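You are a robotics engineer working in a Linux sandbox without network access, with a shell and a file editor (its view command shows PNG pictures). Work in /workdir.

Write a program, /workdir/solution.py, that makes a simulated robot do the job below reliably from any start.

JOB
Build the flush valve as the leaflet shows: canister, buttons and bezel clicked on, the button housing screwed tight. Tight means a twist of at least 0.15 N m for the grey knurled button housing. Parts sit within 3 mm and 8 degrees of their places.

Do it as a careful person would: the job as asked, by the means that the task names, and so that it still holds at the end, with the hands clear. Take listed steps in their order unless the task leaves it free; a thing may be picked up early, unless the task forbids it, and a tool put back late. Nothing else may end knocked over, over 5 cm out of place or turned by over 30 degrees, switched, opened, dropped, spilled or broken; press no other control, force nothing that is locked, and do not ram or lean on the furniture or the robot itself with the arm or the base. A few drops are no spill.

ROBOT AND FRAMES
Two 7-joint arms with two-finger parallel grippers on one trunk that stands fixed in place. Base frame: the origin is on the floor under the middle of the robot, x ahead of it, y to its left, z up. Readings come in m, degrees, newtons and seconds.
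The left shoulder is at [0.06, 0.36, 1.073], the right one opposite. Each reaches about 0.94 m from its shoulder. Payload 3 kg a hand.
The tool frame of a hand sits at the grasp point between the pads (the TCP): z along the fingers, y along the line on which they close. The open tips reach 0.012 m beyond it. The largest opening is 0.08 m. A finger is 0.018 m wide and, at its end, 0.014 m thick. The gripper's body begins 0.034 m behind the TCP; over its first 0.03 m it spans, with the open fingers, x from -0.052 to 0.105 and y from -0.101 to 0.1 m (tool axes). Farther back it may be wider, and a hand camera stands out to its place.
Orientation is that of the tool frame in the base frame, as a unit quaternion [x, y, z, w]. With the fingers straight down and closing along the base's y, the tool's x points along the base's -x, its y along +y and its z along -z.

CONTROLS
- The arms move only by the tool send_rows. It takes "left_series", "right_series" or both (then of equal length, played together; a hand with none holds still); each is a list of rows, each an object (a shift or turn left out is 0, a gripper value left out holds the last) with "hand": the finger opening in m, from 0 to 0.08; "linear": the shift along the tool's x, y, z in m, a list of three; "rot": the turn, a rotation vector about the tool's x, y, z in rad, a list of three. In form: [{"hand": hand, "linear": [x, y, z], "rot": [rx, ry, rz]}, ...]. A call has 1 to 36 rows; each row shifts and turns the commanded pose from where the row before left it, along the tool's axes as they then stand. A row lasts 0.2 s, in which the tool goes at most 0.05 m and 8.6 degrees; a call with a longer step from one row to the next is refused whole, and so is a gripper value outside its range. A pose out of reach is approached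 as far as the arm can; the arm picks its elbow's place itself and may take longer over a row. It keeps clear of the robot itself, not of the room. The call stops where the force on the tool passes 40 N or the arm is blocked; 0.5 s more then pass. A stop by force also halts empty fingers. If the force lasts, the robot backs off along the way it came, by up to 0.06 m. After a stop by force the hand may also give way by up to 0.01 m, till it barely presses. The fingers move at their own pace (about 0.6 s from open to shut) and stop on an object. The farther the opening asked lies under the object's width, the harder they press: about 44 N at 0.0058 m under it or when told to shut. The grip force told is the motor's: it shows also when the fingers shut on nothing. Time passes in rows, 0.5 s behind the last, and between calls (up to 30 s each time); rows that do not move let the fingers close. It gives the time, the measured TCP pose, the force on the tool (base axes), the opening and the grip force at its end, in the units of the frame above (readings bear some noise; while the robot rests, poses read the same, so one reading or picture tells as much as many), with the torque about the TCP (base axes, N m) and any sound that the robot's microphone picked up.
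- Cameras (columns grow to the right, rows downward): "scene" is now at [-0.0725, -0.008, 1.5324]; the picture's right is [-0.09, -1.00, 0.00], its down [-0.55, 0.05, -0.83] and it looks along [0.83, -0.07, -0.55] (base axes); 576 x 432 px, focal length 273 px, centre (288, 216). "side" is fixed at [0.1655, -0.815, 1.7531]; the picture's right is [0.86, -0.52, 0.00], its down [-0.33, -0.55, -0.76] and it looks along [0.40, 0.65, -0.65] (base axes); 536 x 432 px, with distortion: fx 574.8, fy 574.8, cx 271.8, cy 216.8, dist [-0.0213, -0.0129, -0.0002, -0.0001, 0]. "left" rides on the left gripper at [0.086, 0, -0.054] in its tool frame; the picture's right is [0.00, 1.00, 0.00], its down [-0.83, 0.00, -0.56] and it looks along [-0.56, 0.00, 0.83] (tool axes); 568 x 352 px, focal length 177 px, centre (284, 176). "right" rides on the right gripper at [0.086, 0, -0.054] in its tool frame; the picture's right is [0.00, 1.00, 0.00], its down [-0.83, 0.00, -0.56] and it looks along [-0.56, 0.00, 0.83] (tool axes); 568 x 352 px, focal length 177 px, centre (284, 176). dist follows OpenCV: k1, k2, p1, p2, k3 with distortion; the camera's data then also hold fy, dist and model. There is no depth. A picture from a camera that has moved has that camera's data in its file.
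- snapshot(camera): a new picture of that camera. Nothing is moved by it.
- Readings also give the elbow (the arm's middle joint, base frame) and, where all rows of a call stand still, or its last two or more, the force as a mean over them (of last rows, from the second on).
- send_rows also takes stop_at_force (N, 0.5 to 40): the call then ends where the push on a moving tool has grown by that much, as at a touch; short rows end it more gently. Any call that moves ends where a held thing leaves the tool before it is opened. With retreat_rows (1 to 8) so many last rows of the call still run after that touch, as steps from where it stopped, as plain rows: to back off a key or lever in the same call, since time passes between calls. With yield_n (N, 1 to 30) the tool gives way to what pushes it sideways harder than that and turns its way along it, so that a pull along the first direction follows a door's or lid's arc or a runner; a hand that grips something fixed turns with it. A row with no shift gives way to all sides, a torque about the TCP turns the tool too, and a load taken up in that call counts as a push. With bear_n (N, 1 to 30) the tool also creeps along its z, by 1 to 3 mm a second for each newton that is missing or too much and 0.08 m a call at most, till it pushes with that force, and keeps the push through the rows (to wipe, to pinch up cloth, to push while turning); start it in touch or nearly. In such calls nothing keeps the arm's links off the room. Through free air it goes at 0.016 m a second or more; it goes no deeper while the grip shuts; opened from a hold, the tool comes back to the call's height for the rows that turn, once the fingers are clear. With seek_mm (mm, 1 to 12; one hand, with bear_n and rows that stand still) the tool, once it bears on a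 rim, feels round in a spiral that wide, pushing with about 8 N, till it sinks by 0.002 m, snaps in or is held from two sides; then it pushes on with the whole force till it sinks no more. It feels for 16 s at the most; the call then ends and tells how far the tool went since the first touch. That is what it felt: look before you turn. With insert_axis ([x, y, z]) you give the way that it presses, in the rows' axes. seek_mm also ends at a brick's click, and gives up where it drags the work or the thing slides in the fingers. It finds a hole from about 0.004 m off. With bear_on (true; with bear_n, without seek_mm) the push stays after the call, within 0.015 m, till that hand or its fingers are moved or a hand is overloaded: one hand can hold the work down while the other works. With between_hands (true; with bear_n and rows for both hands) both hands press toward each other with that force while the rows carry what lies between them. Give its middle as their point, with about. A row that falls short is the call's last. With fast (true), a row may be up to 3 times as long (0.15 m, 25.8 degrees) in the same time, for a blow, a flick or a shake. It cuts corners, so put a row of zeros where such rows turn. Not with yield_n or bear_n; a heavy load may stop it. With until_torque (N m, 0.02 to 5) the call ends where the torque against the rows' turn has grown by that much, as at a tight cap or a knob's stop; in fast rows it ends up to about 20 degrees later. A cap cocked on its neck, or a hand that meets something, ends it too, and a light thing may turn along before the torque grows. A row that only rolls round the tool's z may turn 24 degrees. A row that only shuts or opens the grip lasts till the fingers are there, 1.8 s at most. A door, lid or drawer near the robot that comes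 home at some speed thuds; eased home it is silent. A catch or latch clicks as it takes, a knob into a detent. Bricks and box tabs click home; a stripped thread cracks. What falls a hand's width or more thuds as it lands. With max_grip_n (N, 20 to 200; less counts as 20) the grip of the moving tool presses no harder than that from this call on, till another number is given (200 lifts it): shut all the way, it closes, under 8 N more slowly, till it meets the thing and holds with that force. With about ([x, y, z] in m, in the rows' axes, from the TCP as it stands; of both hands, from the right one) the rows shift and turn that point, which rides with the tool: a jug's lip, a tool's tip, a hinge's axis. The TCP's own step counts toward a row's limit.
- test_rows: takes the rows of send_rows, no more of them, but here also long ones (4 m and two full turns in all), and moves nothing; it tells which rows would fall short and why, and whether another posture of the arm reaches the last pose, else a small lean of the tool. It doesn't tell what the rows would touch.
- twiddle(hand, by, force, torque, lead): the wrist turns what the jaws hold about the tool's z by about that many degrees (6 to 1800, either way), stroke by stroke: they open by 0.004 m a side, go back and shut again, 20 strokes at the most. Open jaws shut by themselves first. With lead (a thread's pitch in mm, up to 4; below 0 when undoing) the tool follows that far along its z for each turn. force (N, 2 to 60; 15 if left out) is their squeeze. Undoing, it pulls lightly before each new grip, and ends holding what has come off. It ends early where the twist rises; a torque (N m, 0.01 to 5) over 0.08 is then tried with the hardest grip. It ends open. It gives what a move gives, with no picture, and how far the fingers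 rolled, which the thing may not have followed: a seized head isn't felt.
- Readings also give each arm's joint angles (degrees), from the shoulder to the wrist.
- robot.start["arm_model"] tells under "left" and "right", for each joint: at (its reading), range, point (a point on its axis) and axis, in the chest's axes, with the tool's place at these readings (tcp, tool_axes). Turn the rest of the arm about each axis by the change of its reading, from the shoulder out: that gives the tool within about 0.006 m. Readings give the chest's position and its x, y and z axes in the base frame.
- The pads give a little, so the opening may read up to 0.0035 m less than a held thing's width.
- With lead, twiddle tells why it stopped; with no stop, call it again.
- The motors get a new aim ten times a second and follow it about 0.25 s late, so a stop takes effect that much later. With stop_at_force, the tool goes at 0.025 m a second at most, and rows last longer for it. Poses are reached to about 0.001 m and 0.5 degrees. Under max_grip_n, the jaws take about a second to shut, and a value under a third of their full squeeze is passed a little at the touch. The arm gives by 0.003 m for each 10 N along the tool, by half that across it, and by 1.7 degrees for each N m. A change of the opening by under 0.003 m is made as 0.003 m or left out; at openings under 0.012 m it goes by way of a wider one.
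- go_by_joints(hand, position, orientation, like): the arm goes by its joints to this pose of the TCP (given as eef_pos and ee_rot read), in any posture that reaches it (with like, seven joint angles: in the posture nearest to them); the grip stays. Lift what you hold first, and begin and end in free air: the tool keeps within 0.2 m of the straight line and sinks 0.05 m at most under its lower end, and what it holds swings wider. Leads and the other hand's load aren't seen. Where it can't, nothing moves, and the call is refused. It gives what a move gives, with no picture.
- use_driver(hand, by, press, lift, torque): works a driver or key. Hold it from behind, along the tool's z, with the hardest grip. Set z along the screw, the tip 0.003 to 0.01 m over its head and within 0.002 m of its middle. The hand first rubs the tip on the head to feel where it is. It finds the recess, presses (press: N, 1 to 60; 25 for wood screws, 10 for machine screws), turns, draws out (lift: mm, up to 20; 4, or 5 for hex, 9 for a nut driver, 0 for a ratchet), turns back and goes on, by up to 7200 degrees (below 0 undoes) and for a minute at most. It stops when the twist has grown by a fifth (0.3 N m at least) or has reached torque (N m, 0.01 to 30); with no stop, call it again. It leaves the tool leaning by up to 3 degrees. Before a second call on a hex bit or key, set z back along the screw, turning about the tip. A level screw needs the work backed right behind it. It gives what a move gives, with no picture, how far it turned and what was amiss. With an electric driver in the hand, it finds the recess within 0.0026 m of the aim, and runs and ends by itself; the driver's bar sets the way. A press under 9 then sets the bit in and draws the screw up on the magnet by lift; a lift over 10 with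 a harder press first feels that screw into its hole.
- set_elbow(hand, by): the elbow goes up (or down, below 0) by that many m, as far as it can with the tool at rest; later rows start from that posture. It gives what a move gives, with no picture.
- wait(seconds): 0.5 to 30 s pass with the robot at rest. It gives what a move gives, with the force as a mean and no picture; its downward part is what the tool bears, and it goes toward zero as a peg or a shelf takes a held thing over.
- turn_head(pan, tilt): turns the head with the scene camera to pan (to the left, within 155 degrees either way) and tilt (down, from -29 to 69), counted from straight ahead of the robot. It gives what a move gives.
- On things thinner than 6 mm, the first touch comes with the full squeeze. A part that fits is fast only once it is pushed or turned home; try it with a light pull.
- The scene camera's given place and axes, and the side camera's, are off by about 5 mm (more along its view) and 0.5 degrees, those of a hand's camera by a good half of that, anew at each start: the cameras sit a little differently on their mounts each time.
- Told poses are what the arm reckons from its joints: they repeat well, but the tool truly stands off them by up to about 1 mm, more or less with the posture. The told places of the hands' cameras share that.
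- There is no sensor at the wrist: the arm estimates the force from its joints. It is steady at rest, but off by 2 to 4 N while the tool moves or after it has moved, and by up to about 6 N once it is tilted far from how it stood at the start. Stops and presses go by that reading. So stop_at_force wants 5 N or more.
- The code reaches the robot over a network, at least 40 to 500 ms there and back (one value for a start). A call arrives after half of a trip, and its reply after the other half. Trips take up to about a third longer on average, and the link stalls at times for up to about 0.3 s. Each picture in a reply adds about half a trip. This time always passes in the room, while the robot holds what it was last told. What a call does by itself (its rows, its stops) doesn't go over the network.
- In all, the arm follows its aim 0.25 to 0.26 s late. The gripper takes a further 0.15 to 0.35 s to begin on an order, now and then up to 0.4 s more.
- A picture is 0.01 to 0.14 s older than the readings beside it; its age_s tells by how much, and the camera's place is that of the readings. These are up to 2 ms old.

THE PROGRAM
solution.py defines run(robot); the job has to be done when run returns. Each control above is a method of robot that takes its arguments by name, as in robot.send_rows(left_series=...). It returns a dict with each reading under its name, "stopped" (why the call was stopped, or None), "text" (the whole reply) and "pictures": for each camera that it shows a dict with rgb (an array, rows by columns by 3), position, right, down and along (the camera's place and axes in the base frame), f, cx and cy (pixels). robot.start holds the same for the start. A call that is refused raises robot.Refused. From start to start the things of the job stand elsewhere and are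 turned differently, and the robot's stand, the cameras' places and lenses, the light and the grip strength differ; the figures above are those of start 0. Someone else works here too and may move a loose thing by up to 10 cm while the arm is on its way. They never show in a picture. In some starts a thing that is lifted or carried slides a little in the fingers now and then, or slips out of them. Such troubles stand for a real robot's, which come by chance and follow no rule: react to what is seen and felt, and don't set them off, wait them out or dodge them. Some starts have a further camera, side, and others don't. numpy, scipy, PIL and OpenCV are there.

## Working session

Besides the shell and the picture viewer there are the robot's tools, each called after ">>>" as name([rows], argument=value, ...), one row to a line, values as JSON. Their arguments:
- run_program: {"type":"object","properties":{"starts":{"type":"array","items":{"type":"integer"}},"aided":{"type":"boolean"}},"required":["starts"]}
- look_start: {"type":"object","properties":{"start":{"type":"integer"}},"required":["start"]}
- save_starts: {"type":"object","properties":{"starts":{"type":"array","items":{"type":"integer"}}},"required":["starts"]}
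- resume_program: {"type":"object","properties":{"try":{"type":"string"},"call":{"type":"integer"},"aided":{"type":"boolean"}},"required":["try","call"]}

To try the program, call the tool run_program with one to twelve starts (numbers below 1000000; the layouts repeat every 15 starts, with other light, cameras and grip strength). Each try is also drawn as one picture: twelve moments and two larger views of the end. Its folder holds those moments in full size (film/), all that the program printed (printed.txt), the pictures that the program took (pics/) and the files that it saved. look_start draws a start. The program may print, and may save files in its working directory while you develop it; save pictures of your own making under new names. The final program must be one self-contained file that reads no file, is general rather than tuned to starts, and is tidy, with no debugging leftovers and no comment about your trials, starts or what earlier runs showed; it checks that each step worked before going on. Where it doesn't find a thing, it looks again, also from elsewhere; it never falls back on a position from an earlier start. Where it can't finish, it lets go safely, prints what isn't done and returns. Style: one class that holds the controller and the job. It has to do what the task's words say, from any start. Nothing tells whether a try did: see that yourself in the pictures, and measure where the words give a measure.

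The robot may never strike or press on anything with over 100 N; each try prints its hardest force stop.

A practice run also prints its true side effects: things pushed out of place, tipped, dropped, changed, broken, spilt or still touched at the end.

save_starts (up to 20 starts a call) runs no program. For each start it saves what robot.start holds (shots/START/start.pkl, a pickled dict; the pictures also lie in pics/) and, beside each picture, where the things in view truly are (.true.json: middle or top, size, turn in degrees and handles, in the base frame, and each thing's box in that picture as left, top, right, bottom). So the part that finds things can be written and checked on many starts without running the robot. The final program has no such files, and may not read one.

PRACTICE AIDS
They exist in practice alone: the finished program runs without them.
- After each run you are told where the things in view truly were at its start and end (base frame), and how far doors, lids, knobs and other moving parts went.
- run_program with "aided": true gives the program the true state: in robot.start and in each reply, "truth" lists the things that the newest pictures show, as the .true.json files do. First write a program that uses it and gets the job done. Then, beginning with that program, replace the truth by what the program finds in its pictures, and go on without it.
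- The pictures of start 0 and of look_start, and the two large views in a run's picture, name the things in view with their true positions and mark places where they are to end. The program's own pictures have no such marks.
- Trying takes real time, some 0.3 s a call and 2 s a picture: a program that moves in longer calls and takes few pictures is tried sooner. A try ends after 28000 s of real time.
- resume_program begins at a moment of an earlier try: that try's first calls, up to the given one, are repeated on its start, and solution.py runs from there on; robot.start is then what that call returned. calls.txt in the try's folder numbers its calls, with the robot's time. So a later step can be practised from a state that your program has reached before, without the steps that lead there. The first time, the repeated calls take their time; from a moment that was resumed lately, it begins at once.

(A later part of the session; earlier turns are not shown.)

```bash
cd /workdir && cat src/b_robot.py
```

```text
class Trouble(Exception):
    """A step did not work."""


class ValveBuilder:
    def __init__(self, robot):
        self.robot = robot
        self.reading = dict(robot.start)
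        self.clicks = 0
        self.aim = {hand: self.read_pose(hand) for hand in HANDS}
        self.offset = {hand: np.zeros(3) for hand in HANDS}
        self.mount = {hand: pose(CAMERA_PLACE, CAMERA_AXES) for hand in HANDS}
        self.held = {hand: None for hand in HANDS}
        self.world = {}
        self.leaflet = None
        self.built = []
        self.lost = {}
        self.false_leads = []
        self.home = None
        self.turned = 0.0
        self.attempt = 0
        self.dice = np.random.default_rng(0)

    # ------------------------------------------------------------------ moving

    def call(self, control, **arguments):
        """Uses a control, counts the clicks that are heard, and notices when a part leaves the fingers."""
        reply = getattr(self.robot, control)(**arguments)
        self.reading.update(reply)
        self.note(control, arguments, reply)
        heard = reply.get('heard') or ''
        self.clicks += heard.count('snap') - heard.count('pop')
        for hand, held in self.held.items():
            if held and (self.opening(hand) < held.width - 0.006 or 'left the tool' in (reply['stopped'] or '')):
                self.aim[hand], self.held[hand] = self.read_pose(hand), None
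                self.world[held.name] = self.tool(hand) @ held.pose
                raise self.missing(held.name, f'the {held.name} slipped out of the fingers')
        return reply

    def missing(self, name, why):
        """Notes that a part has to be looked for, and gives the trouble to raise."""
        if name in self.built:
            self.lost['seat'] = self.world['seat'][:3, 3]
        else:
            self.lost[name] = middle_of(name, self.world.pop(name))
        return Trouble(why)

    def read_pose(self, hand):
        R = Rotation.from_quat(self.reading[hand + '_ee_rot']).as_matrix()
        return pose(self.reading[hand + '_eef_pos'], R)

    def tool(self, hand):
        """The measured tool pose, in the frame that this hand's camera reports in."""
        return shifted(self.read_pose(hand), self.offset[hand])

    def opening(self, hand):
        return self.reading[hand + '_gripper_width']

    def push(self, hand):
        """The upward force on the tool."""
        return self.reading[hand + '_contact_force'][2]

    def path(self, hand, start, goal, step):
        """Evenly spaced poses from start to goal, the wrist going round the way that it can."""
        first, last = heading_of(hand, start), heading_of(hand, goal)
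        lean = yawed(-first) @ start[:3, :3]
        swing = Rotation.from_matrix(yawed(-last) @ goal[:3, :3] @ lean.T).as_rotvec()
        shift = goal[:3, 3] - start[:3, 3]
        angle = np.hypot(last - first, np.degrees(np.linalg.norm(swing)))
        count = int(max(1, np.ceil(np.linalg.norm(shift) / step), np.ceil(angle / 8)))
        return [pose(start[:3, 3] + s * shift, yawed(first + s * (last - first)) @ turn(s * swing) @ lean)
                for s in np.arange(1, count + 1) / count]

    def move(self, hand, *goals, step=0.04, opening=None, rest=1, **options):
        """Takes the tool through the goals on straight lines. Returns why it stopped, or None."""
        poses = [self.aim[hand]]
        for goal in goals:
            poses += self.path(hand, poses[-1], shifted(goal, -self.offset[hand]), step)
            poses += poses[-1:]
        poses = poses[:-1] + poses[-1:] * rest
        rows = []
        for before, after in zip(poses, poses[1:]):
            change = invert(before) @ after
            rows.append({'linear': change[:3, 3].tolist(),
                         'rot': Rotation.from_matrix(change[:3, :3]).as_rotvec().tolist()})
        if opening is not None:
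            rows[0]['hand'] = float(opening)
        for first in range(0, len(rows), 36):
            stopped = self.call('send_rows', **{hand + '_series': rows[first:first + 36]}, **options)['stopped']
            if stopped:
                self.aim[hand] = self.read_pose(hand)
                return stopped
        miss = invert(poses[-1]) @ self.read_pose(hand)
        shift, swing = miss[:3, 3], Rotation.from_matrix(miss[:3, :3]).as_rotvec()
        size = np.linalg.norm(shift) + 0.1 * np.linalg.norm(swing)
        trust = 0.5 if size < 0.0015 else 1.0
        self.aim[hand] = poses[-1] @ pose(trust * shift, turn(trust * swing))
        return 'it fell short' if size > 0.012 else None

    def go(self, hand, *goals, **options):
        """A move through free air."""
        stopped = self.move(hand, *goals, **options)
        if stopped:
            raise Trouble(f'the {hand} arm stopped: {stopped}')

    def aimed(self, hand):
        return shifted(self.aim[hand], self.offset[hand])

    def set_fingers(self, hand, opening, **options):
        self.call('send_rows', **{hand + '_series': [{'hand': float(np.clip(opening, 0, 0.08))}, {}, {}]}, **options)

    def clearance(self, points, skip=()):
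        """The least gap between these points and the known things, each as a column on the table."""
        gap = 1.0
        for name, T in self.world.items():
            if name in skip or np.linalg.norm(points[:, :2] - T[:2, 3], axis=1).min() > 0.15:
                continue
            for x, y, r, foot, top in CYLINDERS[name]:
                if r > 0:
                    ends = apply(T, [[x, y, foot], [x, y, top]])
                    for end in np.linspace(*ends, 8) + UP * r if toppled(T) else ends[1:]:
                        side = np.linalg.norm(points[:, :2] - end[:2], axis=1) - r
                        over = points[:, 2] - end[2]
                        outside = np.hypot(np.maximum(side, 0), np.maximum(over, 0))
                        gap = min(gap, np.where(outside > 0, outside, np.maximum(side, over)).min())
        if self.leaflet is not None:
            q = apply(invert(self.leaflet), points)
            gap = min(gap, np.maximum.reduce([np.abs(q[:, 1]) - 0.213, 0.342 * q[:, 2] - 0.94 * q[:, 0],
                                              q[:, 2] - 0.265]).min() - 0.005)
        return gap

    def bulk(self, hand, opening=None):
        """Points of the gripper and of what it holds, in the tool frame."""
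        points = gripper_points(self.opening(hand) if opening is None else opening)
        held = self.held[hand]
        return np.vstack([points, apply(held.pose, hull_points(held.name))]) if held else points

    def travel(self, hand, goal, opening=None, rest=1):
        """Goes to the goal by way of a height that clears everything between."""
        start = self.aimed(hand)
        points = self.bulk(hand) if opening is None else np.vstack([self.bulk(hand), self.bulk(hand, opening)])

        def room(T):
            return min(self.clearance(apply(T, points)), apply(T, points)[:, 2].min() - TABLE + 0.004)

        def free(a, b, margin):
            return all(room(T) > margin for T in self.path(hand, a, b, 0.015))

        ends = min(room(start), room(goal))
        if ends > 0.004 and free(start, goal, min(0.015, ends - 0.001)):
            return self.go(hand, goal, opening=opening, rest=rest)
        for z in np.arange(max(start[2, 3], goal[2, 3]), 1.15, 0.015):
            over = [shifted(T, UP * (z - T[2, 3])) for T in (start, goal)]
            if free(*over, 0.015):
                return self.go(hand, *over, goal, opening=opening, rest=rest)
        raise Trouble(f'no free way for the {hand} arm')

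    def park(self, hand):
        p = SHOULDER[hand] + [0.48, 0.06 * SENSE[hand], -0.08]
        if np.linalg.norm(self.aimed(hand)[:3, 3] - p) > 0.01:
            self.travel(hand, pose(p, hand_axes(bearing(hand, p))), rest=0)

    # ------------------------------------------------------------------ seeing

    def snap(self, hand):
        picture = self.call('snapshot', camera=hand)['pictures'][hand]
        axes = Rotation.from_matrix(np.array([picture[k] for k in ('right', 'down', 'along')]).T).as_matrix()
        tool = pose(picture['position'], axes) @ invert(pose(CAMERA_PLACE, CAMERA_AXES))
        self.offset[hand] += 0.6 * (tool[:3, 3] - self.tool(hand)[:3, 3])
        view = SimpleNamespace(hand=hand, tool=tool, f=picture['f'], centre=np.array([picture['cx'], picture['cy']]) - 0.5,
                               image=cv2.GaussianBlur(picture['rgb'].astype(np.float32), (0, 0), 0.6))
        view.strength, view.depth = edge_strength(view.image), self.gripper_depth(view, self.opening(hand))
        return view

    def gripper_depth(self, view, opening):
        """For each pixel, how far the camera can see before the gripper is in the way."""
        rows, columns = view.image.shape[:2]
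        rays = grid(np.arange(2, columns, 4), np.arange(2, rows, 4), [view.f]) - [*view.centre, 0]
        depths = np.arange(0.02, 0.14, 0.002)
        hits = np.array([inside_gripper(apply(self.mount[view.hand], rays * d / view.f), opening) for d in depths]).T
        depth = np.where(hits.any(1), depths[hits.argmax(1)], 9).reshape(len(range(2, rows, 4)), -1)
        return cv2.erode(cv2.resize(np.float32(depth), (columns, rows), interpolation=cv2.INTER_NEAREST), None)

    def camera(self, view):
        return view.tool @ self.mount[view.hand]

    def project(self, view, points):
        q = apply(invert(self.camera(view)), points)
        return q[..., :2] / np.maximum(q[..., 2:], 1e-3) * view.f + view.centre

    def in_picture(self, view, points):
        """Which points are in the picture and not behind the gripper."""
        pixels = self.project(view, points)
        size = np.array(view.depth.shape[::-1])
        at = np.clip(pixels, 0, size - 1).round().astype(int)
        camera = self.camera(view)
        return (np.all((pixels > 4) & (pixels < size - 5), axis=-1)
                & ((points - camera[:3, 3]) @ camera[:3, 2] < view.depth[at[..., 1], at[..., 0]]))

    def in_sight(self, view, points, things):
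        """Which points are in the picture with none of the things before them."""
        seen = self.in_picture(view, points)
        rays = self.camera(view)[:3, 3] - points
        length = np.linalg.norm(rays, axis=1, keepdims=True)
        steps = np.r_[np.arange(0.7, 8, 0.9), np.arange(8, 40, 2), np.arange(40, 200, 4)] * MM
        trail = points[:, None] + np.minimum(steps / length, 1)[..., None] * rays[:, None]
        for name, T in things.items():
            middle = middle_of(name, T) - points
            along = np.clip((middle * rays).sum(1, keepdims=True) / length ** 2, 0, 1)
            near = seen & (np.linalg.norm(middle - along * rays, axis=1) < radius_of(name) + height_of(name) / 2)
            if near.any():
                seen[near] = ~inside_part(name, apply(invert(T), trail[near])).any(1)
        return seen

    def things_in(self, view):
        held = self.held[view.hand]
        return {**self.world, held.name: view.tool @ held.pose} if held else dict(self.world)

    def edges_of(self, view, name, placed):
        """The points and tangents of a placed part's edges that this view shows, in the part's frame."""
        T = placed[name]
        points, tangents = outline(name, apply(invert(T), self.camera(view)[:3, 3]), toppled(T))
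        seen = self.in_sight(view, apply(T, points), {**self.things_in(view), **placed})
        return points[seen], tangents[seen]

    def match(self, view, T, edges, window):
        """For each edge point: its place, its miss in pixels, the contrast, and pixels per m of shift."""
        points = apply(T, edges[0])
        pixels = self.project(view, points)
        tangents = self.project(view, apply(T, edges[0] + 1e-4 * edges[1])) - pixels
        normals = tangents[:, ::-1] * [1, -1] / (np.linalg.norm(tangents, axis=1, keepdims=True) + 1e-9)
        miss, contrast = edge_offsets(view.image, pixels, normals, window)
        camera = self.camera(view)
        depth = (points - camera[:3, 3]) @ camera[:3, 2]
        slope = np.c_[normals * view.f, -(normals * (pixels - view.centre)).sum(1)] / depth[:, None]
        return points, miss, contrast, slope @ camera[:3, :3].T

    @staticmethod
    def weights(miss, contrast, window):
        return np.clip((contrast - 3) / 15, 0, 1) / (1 + (miss / max(0.35, window / 4)) ** 2) ** 2

    def fit(self, things, views, spread, windows=(5, 3, 2, 1.5, 1.5), in_hand=False):
        """Moves the things as one onto their edges in the views; in_hand: poses are in the tool frame.

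        spread: how far off they may be along (mm) and about (degrees) the frame's x, y, z.
        Returns their new poses and the share of their edges that were found there."""
        prior = np.diag(1 / (np.array(spread, float) * np.repeat([MM, np.pi / 180], 3) + 1e-7) ** 2)
        frames = [view.tool if in_hand else np.eye(4) for view in views]
        pivot = np.mean([middle_of(name, T) for name, T in things.items()], axis=0)
        motion, moved, edges, found, total = np.zeros(6), things, {}, 0, 0
        for round_, window in enumerate(windows):
            normal, pull, found, total = prior.copy(), -prior @ motion, 0, 0
            for k, (view, frame) in enumerate(zip(views, frames)):
                placed = {name: frame @ T for name, T in moved.items()}
                for name, T in placed.items():
                    if round_ % 2 == 0:
                        edges[k, name] = self.edges_of(view, name, placed)
                    if len(edges[k, name][0]):
                        points, miss, contrast, slope = self.match(view, T, edges[k, name], window)
                        lever = np.cross(points - apply(frame, pivot + motion[:3]), slope)
                        jacobian = np.c_[slope @ frame[:3, :3], lever @ frame[:3, :3]]
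                        weighted = jacobian.T * self.weights(miss, contrast, window)
                        normal, pull = normal + weighted @ jacobian, pull + weighted @ miss
                        found += ((np.abs(miss) < 0.7) & (contrast > 5)).sum()
                        total += len(miss)
            motion += np.linalg.solve(normal, pull)
            change = pose(pivot + motion[:3], turn(motion[3:])) @ pose(-pivot)
            moved = {name: change @ T for name, T in things.items()}
        return moved, found / max(total, 20)

    def calibrate(self, hand, views, names, windows=(4, 3, 2, 1.5, 1.5)):
        """Refines the camera's mount together with the places of the named parts."""
        count = 6 + 3 * len(names)
        prior = np.diag(1 / np.r_[[5 * MM] * 3, [0.008] * 3, [3 * MM, 3 * MM, 0.05] * len(names)] ** 2)
        for window in windows:
            normal, pull = prior.copy(), np.zeros(count)
            for k, name in enumerate(names):
                T = self.world[name]
                for view in views:
                    edge = self.edges_of(view, name, {name: T})
                    if len(edge[0]):
                        points, miss, contrast, slope = self.match(view, T, edge, window)
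                        jacobian = np.zeros((len(miss), count))
                        jacobian[:, :3] = -slope @ view.tool[:3, :3]
                        jacobian[:, 3:6] = -np.cross(points - self.camera(view)[:3, 3], slope) @ view.tool[:3, :3]
                        jacobian[:, 6 + 3 * k:9 + 3 * k] = np.c_[slope[:, :2], np.cross(points - T[:3, 3], slope)[:, 2]]
                        weighted = jacobian.T * self.weights(miss, contrast, window)
                        normal, pull = normal + weighted @ jacobian, pull + weighted @ miss
            change = np.linalg.solve(normal, pull)
            mount = self.mount[hand]
            self.mount[hand] = pose(mount[:3, 3] + change[:3], turn(change[3:6]) @ mount[:3, :3])
            for name, (dx, dy, angle) in zip(names, change[6:].reshape(-1, 3)):
                T = self.world[name]
                self.world[name] = pose(T[:3, 3] + [dx, dy, 0], turn(UP * angle) @ T[:3, :3])
```

```bash
cd /workdir && cat src/b_search.py
```

```text
    # ------------------------------------------------------------------ finding

    def edge_field(self, view, plane):
        """The picture's edges laid on a level map, as doubled angles, and the weight of each cell."""
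        corner = apply(invert(self.camera(view)), plane[0, 0])
        lens = np.array([[view.f, 0, view.centre[0]], [0, view.f, view.centre[1]], [0, 0, 1]])
        warp = lens @ np.c_[self.camera(view)[:2, :3].T * CELL, corner]
        flat, strength, depth = (
            cv2.warpPerspective(layer, warp, plane.shape[1::-1], flags=cv2.INTER_LINEAR | cv2.WARP_INVERSE_MAP)
            for layer in (view.image, view.strength, view.depth))
        gx, gy = (cv2.Sobel(flat, -1, *order) for order in ((1, 0), (0, 1)))
        cosine, sine = (cv2.transform(layer, np.ones((1, 3))) for layer in (gx * gx - gy * gy, 2 * gx * gy))
        weight = self.nearness(view, plane) * cv2.erode(np.float32(depth > 1), None)
        strength *= weight / (np.hypot(cosine, sine) + 1e-6)
        return cosine * strength, sine * strength, weight

    def nearness(self, view, points):
        """A weight that falls off with the distance from the camera."""
        rays = np.float32(points - self.camera(view)[:3, 3])
        return np.clip((0.45 - np.sqrt(np.einsum('...i,...i', rays, rays))) / 0.2, 0, 1)

    def colours_at(self, views, points):
        """The log colours that the views show at rows of points, and their weights."""
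        logs = np.log([10 + cv2.remap(view.image, np.float32(self.project(view, points)), None, cv2.INTER_LINEAR)
                       for view in views])
        weights = np.array([self.nearness(view, points) * self.in_picture(view, points) for view in views])
        return logs @ np.float32([[1, 0, 1 / 3], [-1, -1, 1 / 3], [0, 1, 1 / 3]]), weights

    def circle_peaks(self, name, foot, views, ground):
        """The poses on the ground, raised by foot, at which the views show something like a part's top rims."""
        rims = np.array([c for c, shape in zip(CYLINDERS[name], SHAPES[name]) if 't' in shape[-1]])
        shares = np.sqrt(np.abs(rims[:, 2])) / np.sqrt(np.abs(rims[:, 2])).sum()
        yaws = np.arange(0, STEPS[name].symmetry or 1, 10)
        scores, seen = np.zeros((len(yaws), *ground.shape[:2]), np.float32), 0.5
        for view in views:
            fields, supports = {top: self.edge_field(view, ground + UP * (foot + top)) for top in set(rims[:, 4])}, []
            for (x, y, r, _, top), share in zip(rims, shares):
                support, weight = ring_support(fields[top], abs(r))
                supports.append(support * float(share))
                seen = seen + weight * share
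            for score, yaw in zip(scores, yaws):
                steps = -np.round(rims[:, :2] @ yawed(yaw)[:2, :2].T / CELL).astype(int)
                score += cv2.dilate(sum(np.roll(s, tuple(by), (1, 0)) for s, by in zip(supports, steps)), None)
        return [(score, pose(ground[i, j] + UP * foot, yawed(yaws[k])))
                for score, k, i, j in peaks_of(scores / seen, 100)]

    def line_peaks(self, name, foot, views, ground):
        """The poses on the ground, raised by foot, at which the views show something like a lying part."""
        axis = middle_of(name, lying_pose(name, UP * foot, 0))
        cosine, sine, weight = sum(np.array(self.edge_field(view, ground + axis)) for view in views)
        headings = np.arange(0, 360, 6)
        scores = np.array([cv2.filter2D(np.float32((cosine * np.cos(a) + sine * np.sin(a)) / (weight + 0.5)), -1,
                                        side_view(name, heading))
                           for heading, a in zip(headings, np.radians(2 * headings))])
        return [(score, lying_pose(name, ground[i, j] + UP * foot, headings[k]))
                for score, k, i, j in peaks_of(scores, 100)]

    def by_colour(self, name, peaks, views, middle):
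        """The peaks (score, pose), their scores weighed by how well the colour there suits the part."""
        if not peaks:
            return []
        colours, weights = self.colours_at(views, table_cells(middle, 0.25, 0.25)[::5, ::5])
        table = np.median(colours[weights > 0.2], axis=0)
        colours, weights = self.colours_at(views, np.array([apply(T, core_points(name)) for _, T in peaks]))
        alike = np.exp(-(((colours - table - COLOURS[name]) / [0.45, 0.45, 1.0]) ** 2).sum(-1))
        alike = (alike * weights).sum((0, 2)) / (weights.sum((0, 2)) + 1)
        return sorted(((score * np.sqrt(share), T) for (score, T), share in zip(peaks, alike)), key=lambda p: -p[0])

    def search(self, name, views, middle, size, lying=False):
        """Candidates (score, pose) for a part within size of a place, on the table or on the board."""
        ground, peaks = table_cells(middle, size, size), []
        feet = {0, 8 if lying else ON_BOARD[name][1]} if name in ON_BOARD else {0}
        for foot in feet:
            weight = 1 if lying or foot == max(feet) else 0.7
            found = (self.line_peaks if lying else self.circle_peaks)(name, foot * MM, views, ground)
            peaks += [(score * weight, T) for score, T in found]
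        return self.by_colour(name, peaks, views, middle)

    @staticmethod
    def assign(candidates):
        """The best poses for the parts at which none overlaps another."""
        options = [(0.0, {})]
        for name, peaks in candidates.items():
            best = sorted((peak for peak in peaks if peak[0] > 0.15), key=lambda peak: -peak[0])[:8]
            options += [(total + score, {**chosen, name: T}) for total, chosen in options for score, T in best
                        if apart(name, T, chosen)]
            options = sorted(options, key=lambda option: -option[0])[:60]
        return options[0][1]

    def find_leaflet(self, views):
        """The middle of the leaflet's lower front edge, with x pointing behind it."""
        ground = table_cells((0.98, 0), 0.2, 0.5)
        cosine, sine, weight = sum(np.array(self.edge_field(view, ground)) for view in views)
        x, y = np.meshgrid(np.arange(-0.12, 0.121, CELL), np.arange(-0.22, 0.221, CELL))
        options = []
        for yaw in np.radians(np.arange(-30, 31, 1.5)):
            across, along = x * np.cos(yaw) + y * np.sin(yaw), y * np.cos(yaw) - x * np.sin(yaw)
            line = np.float32(np.exp(-(across / 0.004) ** 2) * (np.abs(along) < 0.21))
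            field = (cosine * np.cos(2 * yaw) + sine * np.sin(2 * yaw)) / (weight + 0.3)
            support = cv2.filter2D(field, -1, line / line.sum(), borderType=cv2.BORDER_CONSTANT)
            options.append((support.max(), pose(ground.reshape(-1, 3)[support.argmax()], turn(UP * yaw))))
        self.log('leaflet', max(o[0] for o in options))
        return max(options, key=lambda option: option[0])[1]

    def find_board(self):
        """The board's pose, from the parts that stand on it."""
        names = [name for name in ON_BOARD if name in self.world and self.world[name][2, 3] > TABLE + 0.004]
        if len(names) > 1:
            along, middle = np.polyfit([ON_BOARD[name][0] * MM for name in names],
                                       [self.world[name][:2, 3] for name in names], 1)
            self.world['board'] = pose([*middle, TABLE], turn(UP * np.arctan2(along[1], along[0])))

    def survey_views(self, hand, rise):
        """Pictures of this hand's half of the table, the wrist going round on two spots."""
        views = []
        for x, y, z, rolls in ((0.62, 0.28, 0.205, [0]), (0.67, 0.18, 0.18, [-180, -90, 0, 90]),
                               (0.76, 0.1, 0.19, [10]), (0.79, 0.27, 0.2, [90, 0, -90, -180])):
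            p = np.array([x - rise, y * SENSE[hand], TABLE + z + rise])
            for roll in rolls:
                self.travel(hand, pose(p, hand_axes(bearing(hand, p) + SENSE[hand] * roll)), 0.08, rest=2)
                views.append(self.snap(hand))
        self.park(hand)
        return views

    def survey(self, rise):
        """Looks over the whole table for the parts and trues up the cameras on them."""
        for hand in HANDS:
            self.park(hand)
        views = {hand: self.survey_views(hand, rise) for hand in HANDS}
        for windows in ((8, 6, 4, 3, 2), (4, 3, 2, 1.5, 1.5)):
            candidates = {name: sum((self.search(name, views[hand], HALF[hand], 0.29) for hand in HANDS), [])
                          for name in STEPS}
            self.world = self.assign(candidates)
            self.report(candidates, self.world)
            for hand in HANDS:
                near = [name for name, T in self.world.items() if T[1, 3] * SENSE[hand] > -0.05]
                self.calibrate(hand, views[hand], near, windows)
        self.find_board()
        self.leaflet = self.find_leaflet(views['left'] + views['right'])

    def look_around(self, hand, near):
        """Pictures from over a place, the wrist going round."""
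        self.park(HANDS[hand == 'left'])
        p, views = np.array([np.clip(near[0] + 0.02, 0.55, 0.8), near[1], TABLE + 0.19]), []
        p[:2] += (SHOULDER[hand] - p)[:2] * max(1 - 0.74 / np.linalg.norm((SHOULDER[hand] - p)[:2]), 0)
        for roll in (0, 90, -90, -180):
            T = pose(p, hand_axes(bearing(hand, p) + SENSE[hand] * roll))
            while self.clearance(apply(T, self.bulk(hand, 0.08))) < 0.012 and T[2, 3] < TABLE + 0.24:
                T = shifted(T, UP * 0.01)
            self.travel(hand, T, 0.08, rest=2)
            views.append(self.snap(hand))
        return views

    def locate(self, name, views, middle, size):
        """Looks in the views for a part that stands, lies or has fallen onto the valve. Tells whether it is there."""
        def plausible(peaks):
            return [(score, T) for score, T in peaks[:20] if score > 0.1 and apart(name, T, self.world)
                    and all(np.linalg.norm(middle_of(name, T) - p) > 0.008 for p in self.false_leads)][:4]

        peaks = plausible(self.search(name, views, middle, size))
        if height_of(name) > 0.015:
            for score, T in plausible(self.search(name, views, middle, size, lying=True)):
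                peaks += [(score, T), (score, lying_pose(name, middle_of(name, T) - UP * middle_of(
                    name, lying_pose(name, np.zeros(3), 0))[2], heading_along(T) + 180))]
        if name == list(STEPS)[len(self.built)]:
            levels = np.linspace(0, min(STEPS[name].entry, 12), 3) * MM
            peaks += self.by_colour(name, [(0.5, shifted(self.goal(name), UP * z)) for z in levels], views, middle)
        best = 0.2
        for score, T in peaks:
            near = sorted(views, key=lambda view: np.linalg.norm((self.camera(view) - T)[:3, 3]))[:5]
            found, share = self.fit({name: T}, near, (3, 3, 0.5, 0, 0, 10))
            self.log('   candidate %.2f %.2f -> %.2f' % (score, share, share * np.sqrt(score)), ps(T))
            if share * np.sqrt(score) > best:
                best, self.world[name] = share * np.sqrt(score), shifted(found[name], UP * (T - found[name])[2, 3])
        return name in self.world

    def find_again(self, name, near):
        """Looks for a part round about where it was last, and then over the whole table."""
        hands = sorted(HANDS, key=lambda hand: np.linalg.norm(near - SHOULDER[hand]))
        for hand, whole in ((hands[0], False), (hands[0], True), (hands[1], True)):
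            views = self.survey_views(hand, 0.04) if whole else self.look_around(hand, near)
            area = (HALF[hand], 0.29) if whole else (near, 0.17)
            if self.locate_valve(views, *area) if name == 'seat' else self.locate(name, views, *area):
                return
        raise Trouble(f'the {name} is not to be found')

    def locate_valve(self, views, middle, size):
        """Looks in the views for the valve, shifted or turned as a whole. Tells whether it is there."""
        seat = self.world['seat']
        places = [pose(seat[:3, 3], yawed(by) @ seat[:3, :3]) for by in range(-36, 13, 12)]
        for _, T in self.search('seat', views, middle, size)[:4]:
            places += [T, pose(T[:3, 3], seat[:3, :3])]
        guesses = [{name: T @ invert(seat) @ self.world[name] for name in self.built} for T in places]
        return self.measure(guesses, views[-5:], (3, 3, 1, 0, 0, 8), 0.35)
```

```bash
cd /workdir && cat src/c_job.py
```

```text
    # ------------------------------------------------------------------ planning

    def goal(self, name):
        """Where a part is to go, judging by the part that takes it."""
        step = STEPS[name]
        mate = self.world[step.mate]
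        yaw = yaw_of(mate)
        if step.mate == 'canister':
            along = self.world['pipe'][:3, 3] + self.world['pipe'][:3, 2] * 0.11 - mate[:3, 3]
            yaw = np.degrees(np.arctan2(along[1], along[0])) + THREAD_TURN * (name == 'housing')
        return pose(mate[:3, 3], yawed(yaw)) @ pose(np.array(step.place) * MM)

    def on_valve(self, name):
        """The target of putting a part in its place: its poses, the way in, and how far it may be let fall."""
        step = STEPS[name]
        slack = 0 if step.click or name == 'housing' else max(step.entry - 8, 0) * MM
        poses = [self.goal(name) @ pose(np.zeros(3), yawed(by)) for by in range(0, 360, step.symmetry or 10)]
        return SimpleNamespace(poses=poses, entry=step.entry * MM, slack=slack, final=True)

    def on_table(self, name):
        """The targets of setting a part down on a free spot: standing, or else lying with its foot to the back."""
        room = {tuple(p): self.clearance(p[None], [name])
                for p in grid(np.arange(0.6, 0.77, 0.02), np.arange(-0.3, 0.31, 0.02), [TABLE])}
        spots = []
        for p in np.array(sorted(room, key=lambda p: 0.05 * (p[0] + abs(p[1])) - min(room[p], 0.08))):
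            if room[tuple(p)] > radius_of(name) + 0.012 and all(np.linalg.norm(p - q) > 0.07 for q in spots):
                spots.append(p)
        standing = [pose(p, yawed(by)) for p in spots[:4] for by in range(0, 360, 15)]
        lying = [lying_pose(name, p, by) for p in spots[:6] for by in range(150, 211, 15)]
        lying = [T for T in lying if self.clearance(apply(T, hull_points(name)), [name]) > 0.012]
        slack = 0.02 if height_of(name) < 2.5 * radius_of(name) else 0.003
        return [SimpleNamespace(poses=poses, entry=0.0, slack=slack, final=False) for poses in (standing, lying)]

    def rate(self, hand, T, points, skip, rise, slack=0.0):
        """How good a tool pose is (below 0: no good), and how far within slack it must be raised to be free."""
        roll, lean = wrist_roll(hand, T), 180 - tilt_of(T)
        aside = abs(np.degrees(np.arcsin(0.999 * T[:3, 2] @ yawed(bearing(hand, T[:3, 3]))[:, 1])))
        if lean > 80 or aside > 45 or abs(roll + 45) > 150 - aside / 2:
            return -1.0, 0.0
        reach = min(spare_reach(hand, shifted(T, UP * z)) for z in (0, rise)) - 0.01
        if reach < 0:
            return -1.0, 0.0
        points = np.vstack([apply(T, points), wrist_centre(hand, T) + grid([-0.05, 0.05], [-0.05, 0.05], [-0.07])])
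        raised = max(TABLE + 0.001 - points[:, 2].min(), 0)
        while raised <= slack and (gap := self.clearance(points + UP * raised, [skip]) - 0.002) < 0:
            raised += max(-gap, 0.001)
        if raised > slack:
            return -1.0, 0.0
        return (3 + min(gap / 0.02, 1) + min(reach / 0.03, 1) - abs(roll) / 900 * (1 + min(lean, 20) / 5)
                - (lean + aside) / 100 - raised / 0.05), raised

    def standing_grips(self, hand, name):
        """Widths and tool poses to take a part that stands, in groups that hold a round part alike."""
        step, T = STEPS[name], self.world[name]
        first, stride = (yaw_of(T), 180) if name == 'brace' else (bearing(hand, T[:3, 3]), 10)
        for pitch in range(-50, 76, 5):
            tips = 0.012 * np.cos(np.radians(pitch)) + 0.009 * abs(np.sin(np.radians(pitch)))
            height = max(step.grip * MM, step.floor * MM + tips + 0.0025, TABLE - T[2, 3] + tips + 0.0015)
            yield step.width * MM, [pose(T[:3, 3] + UP * height, hand_axes(first + by, pitch))
                                    for by in range(0, 360, stride)]

    def lying_grips(self, hand, name):
        """The same for a part that lies: across it or, if it is short, end to end or askew.

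        A part too thin for the middle of the pads is taken by their lower corner."""
        T, length = self.world[name], height_of(name)
        holds = [(2 * max(r for _, _, r, foot, top in CYLINDERS[name] if foot <= height <= top), height, 0)
                 for height in np.linspace(0.006, length - 0.004, 9 if length > 0.05 else 5)]
        if length < 0.05:
            girth = 2 * radius_of(name)
            holds += [(length, length / 2, 90)] + [(width + 0.3 * other, length / 2, across + skew) for skew in (-22, 22)
                                                   for width, other, across in ((girth, length, 0), (length, girth, 90))]
        for (width, height, across), pitch, flip in product(holds, range(-50, 31, 5), (0, 180)):
            group, shut, fingers = [], gripper_points(width + 0.005), gripper_points(width + PLAY)[:108]
            for side in (0, -10, 10, -20, 20) if width > 0.02 and not across else (0,):
                R = turn(T[:3, 2] * np.radians(side)) @ hand_axes(heading_along(T) + across + flip, pitch)
                corner = R @ [0.009 * np.sign(pitch), 0, 0.012]
                for part in (0, 0.2, 0.4, 0.6, 0.7, 0.8):
                    P = pose(apply(T, UP * height) - part * corner, R)
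                    tips = apply(P, fingers)
                    if (spare_reach(hand, P) > 0 and tips[:, 2].min() > TABLE + 0.0012
                            and not touches(name, apply(invert(T) @ P, shut), 0.002)
                            and self.clearance(tips, [name]) > 0.002):
                        group.append(P)
                        break
            yield width, group

    def best_place(self, hand, held, target):
        """The best way to bring a part that is held like this to the target, or None."""
        points, plans = gripper_points(held.width + PLAY), []
        for goal in (goal for goal in target.poses if toppled(goal) or abs(held.pose[1, 2]) < 0.15):
            place = goal @ invert(held.pose)
            score, drop = self.rate(hand, place, points, held.name, target.entry + 0.02, target.slack)
            if score > 0:
                plans.append(SimpleNamespace(score=score - abs(held.pose[1, 2] * held.pose[1, :2]).sum() * 3, hand=hand,
                                             width=held.width, goal=goal, place=place, drop=drop, final=target.final))
        return max(plans, key=lambda plan: plan.score, default=None)

    def plan(self, name, targets):
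        """The best hand and tool poses to take a part where it is and to bring it to the first target possible."""
        T, picks = self.world[name], []
        for hand in HANDS:
            for width, group in (self.lying_grips if toppled(T) else self.standing_grips)(hand, name):
                points = gripper_points(width + PLAY)
                rated = [(self.rate(hand, P, points, name, 0.05)[0], P) for P in group]
                rated = sorted(((score + self.dice.uniform(0, 0.2 * self.attempt), hand, width, P)
                                for score, P in rated if score > 0), key=lambda pick: -pick[0])
                picks += rated if STEPS[name].symmetry and not toppled(T) else rated[:1]
        for target in targets:
            best = None
            for score, hand, width, P in sorted(picks, key=lambda pick: -pick[0]):
                if best and score + 5 < best.score:
                    break
                plan = self.best_place(hand, SimpleNamespace(name=name, pose=invert(P) @ T, width=width), target)
                if plan and (not best or score + plan.score > best.score):
                    best, plan.pick, plan.score = plan, P, score + plan.score
            if best:
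                return best
        raise self.missing(name, f'no arm can take the {name} where it is')

    # ------------------------------------------------------------------ measuring

    def look(self, hand, hover, opening=None):
        """Pictures from both sides of the hover pose, where there is room, and then from that pose."""
        views = []
        first = np.sign(hover[:3, 1] @ (self.aimed(hand) - hover)[:3, 3]) or 1
        for side in (first, -first):
            for shift, rise in ((0.045, 0.01), (0.03, 0.01), (0.045, 0.04), (0.03, 0.04)):
                T = shifted(hover, hover[:3, 1] * side * shift + UP * rise)
                if spare_reach(hand, T) > 0.006 and self.clearance(apply(T, self.bulk(hand, opening))) > 0.008:
                    self.travel(hand, T, opening, rest=2)
                    views.append(self.snap(hand))
                    break
        self.travel(hand, hover, opening, rest=2)
        return views + [self.snap(hand)]

    def measure(self, guesses, views, spread, least):
        """Measures things that stand as one, from the best guess; their known height trues up the camera.

        Tells whether at least that share of their edges was found."""
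        guess, (found, share) = max(((guess, self.fit(guess, views, spread)) for guess in guesses), key=lambda g: g[1][1])
        if share >= least:
            name, hand = next(iter(found)), views[0].hand
            sink = UP * (middle_of(name, guess[name]) - middle_of(name, found[name]))[2]
            sink *= abs(sink[2]) < 0.0025
            self.world.update({name: shifted(T, sink) for name, T in found.items()})
            self.mount[hand] = shifted(self.mount[hand], sink @ views[0].tool[:3, :3])
        return share >= least

    def measure_loose(self, name, views):
        before = self.world[name]
        others = [T for score, T in self.search(name, views, middle_of(name, before), 0.06, toppled(before))[:2]
                  if score > 0.2 and apart(name, T, self.world) and np.linalg.norm((T - before)[:3, 3]) > 0.002]
        lean = 1.5 if toppled(before) or name in ('pipe', 'green rod', 'blue rod') else 0
        if not self.measure([{name: T} for T in [before] + others], views, (3, 3, 1, lean, lean, 10),
                            0.33 if self.attempt else 0.45):
            raise self.missing(name, f'the {name} is not where it was')

    def measure_valve(self, mate, views):
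        """Measures the valve as a whole, and then the part of it that matters now."""
        before = self.world['seat'][:3, 3]
        if not (self.measure([{name: self.world[name] for name in self.built}], views, (3, 3, 1, 0, 0, 4), 0.3)
                or self.locate_valve(views, before, 0.13)):
            raise self.missing('seat', 'the valve is not where it was')
        names = self.built[self.built.index(mate):] if mate == 'housing' else [mate]
        if names != self.built:
            self.world.update(self.fit({name: self.world[name] for name in names}, views, (1, 1, 0.5, 0, 0, 3),
                                       windows=(3, 2, 1.5, 1.5))[0])

    def measure_held(self, hand, views):
        """Measures how the part sits in the fingers, where it may have slid down or swung round."""
        held = self.held[hand]
        found, share = self.fit({held.name: held.pose}, views, (0.6, 1, 0.5, 0.5, 0.7, 0.7), in_hand=True)
        if share < 0.62:
            down = -views[-1].tool[2, :3]
            for slide, swing in product((0, 0.004, 0.008), np.radians((0, -7, 7, -14, 14))):
                guess = pose(down * slide, turn([0, swing, 0])) @ held.pose
                other, more = self.fit({held.name: guess}, views, (2, 1, 2, 1, 4, 1), in_hand=True)
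                if more > share + 0.06:
                    found, share = other, more
        if share < 0.3:
            raise Trouble(f'the {held.name} does not sit in the fingers as it should')
        held.pose = found[held.name]

    # ------------------------------------------------------------------ handling

    def settle(self, hand, goal, point):
        """Comes down on the goal, and again until a point that rides with the tool is well over its mark."""
        for attempt in range(4):
            self.go(hand, *[shifted(goal, UP * 0.005)][:attempt], goal, step=0.005, rest=2)
            miss = apply(self.tool(hand), point) - apply(goal, point)
            self.log('   settle', miss * 1000)
            if np.linalg.norm(miss[:2]) < (0.3 + 0.1 * attempt) * MM:
                break

    def grasp(self, hand, name, pick, width):
        """Looks at a part from close by and shuts the fingers on it."""
        before = self.world[name]
        grip = invert(before) @ pick
        hover = shifted(pick, UP * (apply(before, hull_points(name))[:, 2].max() + 0.028 - pick[2, 3]))
        self.park(HANDS[hand == 'left'])
        views = self.look(hand, hover, width + PLAY)
        if name in self.built:
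            self.measure_valve(name, views)
        else:
            self.measure_loose(name, views)
        if not STEPS[name].symmetry and not toppled(before):
            self.world[name] = self.world[name] @ pose(np.zeros(3), yawed(yaw_of(before) - yaw_of(self.world[name])))
        if difference(self.world[name] @ grip, pick) > 0.025:
            raise Trouble(f'the {name} has been moved')
        pick = self.world[name] @ grip
        self.go(hand, shifted(pick, UP * (hover[2, 3] - pick[2, 3] - 0.008)), rest=0)
        if self.move(hand, shifted(pick, UP * 0.004), step=0.005, rest=0, stop_at_force=12):
            raise self.missing(name, f'the fingers met something on their way down to the {name}')
        self.settle(hand, pick, np.zeros(3))
        self.set_fingers(hand, 0)
        self.log('grip', self.opening(hand) * 1000, self.reading[hand + '_grasp_force'], self.reading[hand + '_contact_force'])
        if not -(0.014 if toppled(before) else 0.004) < self.opening(hand) - width < 0.002 or self.opening(hand) < 0.006:
            raise self.missing(name, f'the fingers did not shut on the {name}')
        inside = invert(self.tool(hand)) @ self.world.pop(name)
        inside[1, 3] = -inside[1, :3] @ grip[:3, 3]
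        self.held[hand] = SimpleNamespace(name=name, pose=inside, width=self.opening(hand) + 0.001)

    def release(self, hand):
        """Opens the fingers and draws them up clear of everything under them."""
        held, self.held[hand] = self.held[hand], None
        self.world[held.name] = self.tool(hand) @ held.pose
        self.set_fingers(hand, held.width + PLAY)
        rise = 0.02
        while rise < 0.15 and self.clearance(apply(shifted(self.aimed(hand), UP * rise), self.bulk(hand, 0))) < 0.012:
            rise += 0.005
        self.go(hand, shifted(self.aimed(hand), UP * rise), step=0.015, rest=2)

    def set_down(self, plan):
        """Lowers the held part onto the table and lets go of it."""
        hand, name = plan.hand, self.held[plan.hand].name
        place = plan.goal @ invert(self.held[hand].pose)
        self.travel(hand, shifted(place, UP * (plan.drop + 0.006)))
        self.move(hand, shifted(place, UP * (plan.drop or -0.003)), step=0.002, stop_at_force=7)
        self.release(hand)
        self.world[name] = plan.goal

    def carrying_pose(self, plan, goal, rise):
        """The tool pose that has the held part upright, this far over the goal."""
        held = self.held[plan.hand]
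        yaw, symmetry = yaw_of(plan.place @ held.pose), STEPS[held.name].symmetry
        if symmetry:
            yaw += wrap(yaw_of(goal) - yaw, symmetry)
        return pose(goal[:3, 3] + UP * rise, yawed(yaw)) @ invert(held.pose)

    def level(self, hand, goal):
        """How far the held part's foot is over the goal."""
        return (self.tool(hand) @ self.held[hand].pose)[2, 3] - goal[2, 3]

    def insert(self, name, plan):
        """Threads the held part on, as far as its place or as the fingers can follow it."""
        hand, step, clicks = plan.hand, STEPS[name], self.clicks
        over = step.entry * MM + 0.012
        for _ in range(3):
            hover = self.carrying_pose(plan, self.goal(name), over)
            views = self.look(hand, hover)
            self.measure_valve(step.mate, views)
            self.measure_held(hand, views)
            goal, level = self.goal(name), step.entry * MM
            if difference(hover, self.carrying_pose(plan, goal, over)) > 0.012:
                plan = self.best_place(hand, self.held[hand], self.on_valve(name))
                self.log('note replanned', bool(plan))
                if not plan:
                    break
                continue
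            for nudge in NUDGES:
                line = shifted(goal, nudge)
                self.settle(hand, self.carrying_pose(plan, line, level + 0.0025), self.held[hand].pose[:3, 3])
                end = plan.drop or -0.003
                stopped = self.move(hand, self.carrying_pose(plan, line, max(level - 0.007, end)),
                                    step=step.push / 6000, stop_at_force=step.push)
                self.log('entry', bool(stopped), *self.state_of(hand, goal))
                if not stopped and level - 0.007 > end:
                    self.move(hand, self.carrying_pose(plan, line, end), step=0.003, stop_at_force=step.push)
                    self.log('down', '', *self.state_of(hand, goal))
                level = self.level(hand, goal)
                if level < plan.drop + 0.003 or (step.click and self.clicks > clicks):
                    return
            self.go(hand, self.carrying_pose(plan, goal, over), step=0.01)
        raise Trouble(f'the {name} does not go on')

    def click(self, hand, force, clicks):
        """Presses the held part down, harder each time, until that many clicks have been heard.

        The way slants inward by as much as the arm bends outward."""
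        for force in np.linspace(force, min(force + 14, 35), 3):
            if self.clicks < clicks:
                inward = yawed(bearing(hand, self.aimed(hand)[:3, 3])) @ [-0.1, 0, -1]
                self.move(hand, shifted(self.aimed(hand), inward * 0.025), step=0.002, stop_at_force=force)
                self.log('click', force, self.reading[hand + '_contact_force'])
        if self.clicks < clicks:
            raise Trouble(f'the {self.held[hand].name} did not click')

    def twist(self, hand, degrees, press, **options):
        """Turns the held housing clockwise while pressing on it, giving way to what pushes the tool sideways."""
        T, count = self.tool(hand), int(np.ceil(degrees / 8))
        bend = yawed(bearing(hand, T[:3, 3]))[:, 0] * (press - self.push(hand)) * 0.055 * MM
        give = np.array(self.reading[hand + '_contact_force']) * [0.08, 0.08, 0] * MM
        rows = [{'rot': [0, 0, float(np.radians(degrees / count))]} for _ in range(count)] + [{}] * 3
        rows[0]['linear'] = ((give - bend) @ T[:3, :3]).tolist()
        self.call('send_rows', **{hand + '_series': rows}, bear_n=press, **options)
        self.aim[hand] = shifted(self.read_pose(hand), -UP * self.push(hand) * 0.55 * MM)
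        self.turned += heading_of(hand, T) - heading_of(hand, self.tool(hand))
        self.log('twist %.0f' % degrees, (self.tool(hand) - T)[:3, 3] * 1000, 'roll %.0f turned %.0f' % (wrist_roll(hand, self.tool(hand)), self.turned),
                 self.reading[hand + '_contact_force'], self.reading[hand + '_moment'])
        return self.reading[hand + '_moment'][2]

    def unload(self, hand):
        for _ in range(3):
            if self.push(hand) > 4:
                T = self.tool(hand)
                self.aim[hand] = shifted(self.read_pose(hand), -UP * self.push(hand) * 0.55 * MM)
                self.move(hand, T, rest=2)

    def take_top(self, name, roll):
        """Takes the valve's top part from straight above, with the last joint at about that roll. Returns the hand."""
        step = STEPS[name]
        p = apply(self.world[name], UP * max(step.grip, step.floor + 14.5) * MM)
        hand = min(HANDS, key=lambda hand: max(np.linalg.norm((p - SHOULDER[hand])[:2]), 0.77))
        self.grasp(hand, name, pose(p, hand_axes(bearing(hand, p) + SENSE[hand] * roll[hand])), step.width * MM)
        return hand

    # ------------------------------------------------------------------ the job

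    def draw_seat_near(self):
        """Shifts the seat a little if one of the arms would have to stretch over it."""
        def stretch(T, which=max):
            return which(np.linalg.norm((T[:3, 3] - SHOULDER[hand])[:2]) for hand in HANDS)

        def room(T):
            others = np.array([W[:2, 3] for name, W in self.world.items() if name not in self.built])
            return min(np.linalg.norm(others - apply(T, [x, 0, 0])[:2], axis=1).min() for x in (0, 0.058))

        seat = self.world['seat']
        if self.home is not None and stretch(seat, min) < 0.78:
            return
        limit = max(0.04, stretch(seat, min) - 0.765)
        places = [shifted(seat, by * limit) for by in grid(np.arange(-8, 1), np.arange(-8, 9), [0]) / 8
                  if np.linalg.norm(by) <= 1]
        places = [T for T in places if room(T) >= min(room(seat), 0.078) and self.clearance(
            apply(T, hull_points('seat')) * [1, 1, 0] + UP * TABLE, self.built) > 0.015]
        best = min(places + [seat], key=lambda T: max(stretch(T), 0.755) + 0.1 * np.linalg.norm(T - seat))
        if stretch(seat) > 0.775 and stretch(seat) - stretch(best) > 0.01:
            plan = self.plan('seat', [SimpleNamespace(poses=[best], entry=0.0, slack=0.0, final=False)])
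            self.log('===== seat', plan.hand, (best - seat)[:3, 3] * 1000)
            self.grasp(plan.hand, 'seat', plan.pick, plan.width)
            self.go(plan.hand, shifted(self.aimed(plan.hand), UP * 0.005), step=0.003)
            self.set_down(plan)
            self.world.update({name: self.goal(name) for name in self.built[1:]})
        self.home = best

    def in_place(self, name):
        return not toppled(self.world[name]) and np.linalg.norm((self.world[name] - self.goal(name))[:3, 3]) < 0.003

    def check(self, hand, name):
        """Makes sure by eye that a part has ended in its place."""
        views = [self.snap(hand)]
        found, share = self.fit({name: self.goal(name)}, views, (1, 1, 1.5, 0, 0, 3))
        if share < 0.4:
            views = self.look(hand, shifted(self.aimed(hand), UP * 0.02))
            found, share = self.fit({name: self.goal(name)}, views, (1, 1, 1.5, 0, 0, 3))
        self.world.update(found)
        self.tr(name)
        if share < 0.3 or not self.in_place(name):
            raise self.missing(name, f'the {name} has not ended in its place')

    def put_on(self, name):
        """Brings a part to its place or, where that cannot be, to a better spot. Tells whether it is in place."""
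        step, clicks = STEPS[name], self.clicks
        loose = not step.click and name != 'housing'
        if len(self.built) < 3:
            self.draw_seat_near()
        if not (loose and self.in_place(name)):
            direct = not (step.symmetry and toppled(self.world[name]))
            plan = self.plan(name, [self.on_valve(name)] * direct + self.on_table(name))
            hand = plan.hand
            self.log('=====', name, hand, 'pitch %.0f %.0f rolls %.0f %.0f drop %.0f' % (180 - tilt_of(plan.pick), 180 - tilt_of(plan.place), wrist_roll(hand, plan.pick), wrist_roll(hand, plan.place), plan.drop * 1000), '' if plan.final else 'to table')
            self.grasp(hand, name, plan.pick, plan.width)
            self.go(hand, shifted(self.aimed(hand), UP * 0.04), step=0.015)
            self.mishap(hand, name)
            if not plan.final:
                self.set_down(plan)
                return False
            self.insert(name, plan)
            if step.click:
                self.click(hand, step.click, clicks + 1)
            if name == 'housing':
                self.built.append(name)
                return True
            self.release(hand)
            self.world[name] = self.goal(name)
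            if loose:
                self.check(hand, name)
        self.world[name] = self.goal(name)
        self.built.append(name)
        return True

    def screw(self, name):
        """Runs the housing down its thread and twists it until the valve, pressed on the table, turns along."""
        hand = next((hand for hand in HANDS if self.held[hand]), None)
        yaw, twists = yaw_of(self.world['seat']), []
        while len(twists) < 4 or np.mean(twists[-4:]) < max(TIGHT, np.median(twists[:4]) + 0.15):
            if self.turned > THREAD_TURN + 400:
                raise Trouble('the housing does not get tight')
            room = 145 + SENSE[hand] * (wrist_roll(hand, self.tool(hand)) + 45) if hand else 0
            closing = self.turned > THREAD_TURN - 45
            if room < (65 if closing and not twists else 10) or tilt_of(self.tool(hand)) < 178 or len(twists) > 17:
                if hand:
                    self.unload(hand)
                    self.release(hand)
                hand = self.take_top(name, {'left': 100, 'right': -190})
                self.tr('housing', 'canister', 'seat')
                if twists and wrap(yaw - yaw_of(self.world['seat'])) > 12:
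                    break
                twists = twists[:4]
            elif not closing:
                self.twist(hand, min(room, 100, THREAD_TURN - 40 - self.turned), 8, until_torque=0.45)
            else:
                twists.append(self.twist(hand, 2.5 if self.turned > THREAD_TURN - 20 else 4, 28))
        self.log('turned', self.turned)
        self.unload(hand)
        self.release(hand)
        return True

    def press_home(self, name):
        """Presses on the valve's top part if a click has been heard to come undone."""
        clicks = sum(STEPS[part].click > 0 for part in self.built)
        if self.clicks < clicks:
            hand = self.take_top(name, {'left': 0, 'right': 0})
            self.click(hand, STEPS['canister'].click, clicks)
            self.unload(hand)
            self.release(hand)
        return True

    def free_hands(self):
        """Lets go of whatever the hands hold, in its place or on the table, and draws them up."""
        for hand, held in self.held.items():
            if held and held.name in self.built:
                self.unload(hand)
                self.release(hand)
            elif held:
                plans = (self.best_place(hand, held, target) for target in self.on_table(held.name))
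                plan = next(filter(None, plans), None)
                if not plan:
                    raise Trouble(f'there is no room to set the {held.name} down')
                self.set_down(plan)
            elif self.opening(hand) > 0.003 and self.reading[hand + '_grasp_force'] > 5:
                self.set_fingers(hand, self.opening(hand) + PLAY)
            if self.aimed(hand)[2, 3] < TABLE + 0.17:
                self.move(hand, shifted(self.aimed(hand), UP * (TABLE + 0.175 - self.aimed(hand)[2, 3])))

    def persist(self, action, name):
        """Does one step until it has worked; after any trouble, frees the hands and finds what is missing."""
        troubled = False
        for self.attempt in range(8):
            try:
                if troubled:
                    self.free_hands()
                for part in [part for part in ('seat', name) if part in self.lost]:
                    self.find_again(part, self.lost[part])
                    self.tr(part)
                    self.log('note found', part, ps(self.world[part]))
                    self.lost.pop(part, None)
                if action(name):
                    return
            except Trouble as trouble:
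                troubled = True
                print(f'{name}: {trouble}')
                self.log('note', trouble)
                self.checkpoint('trouble')
        raise Trouble(f'giving up on the {name}')
```

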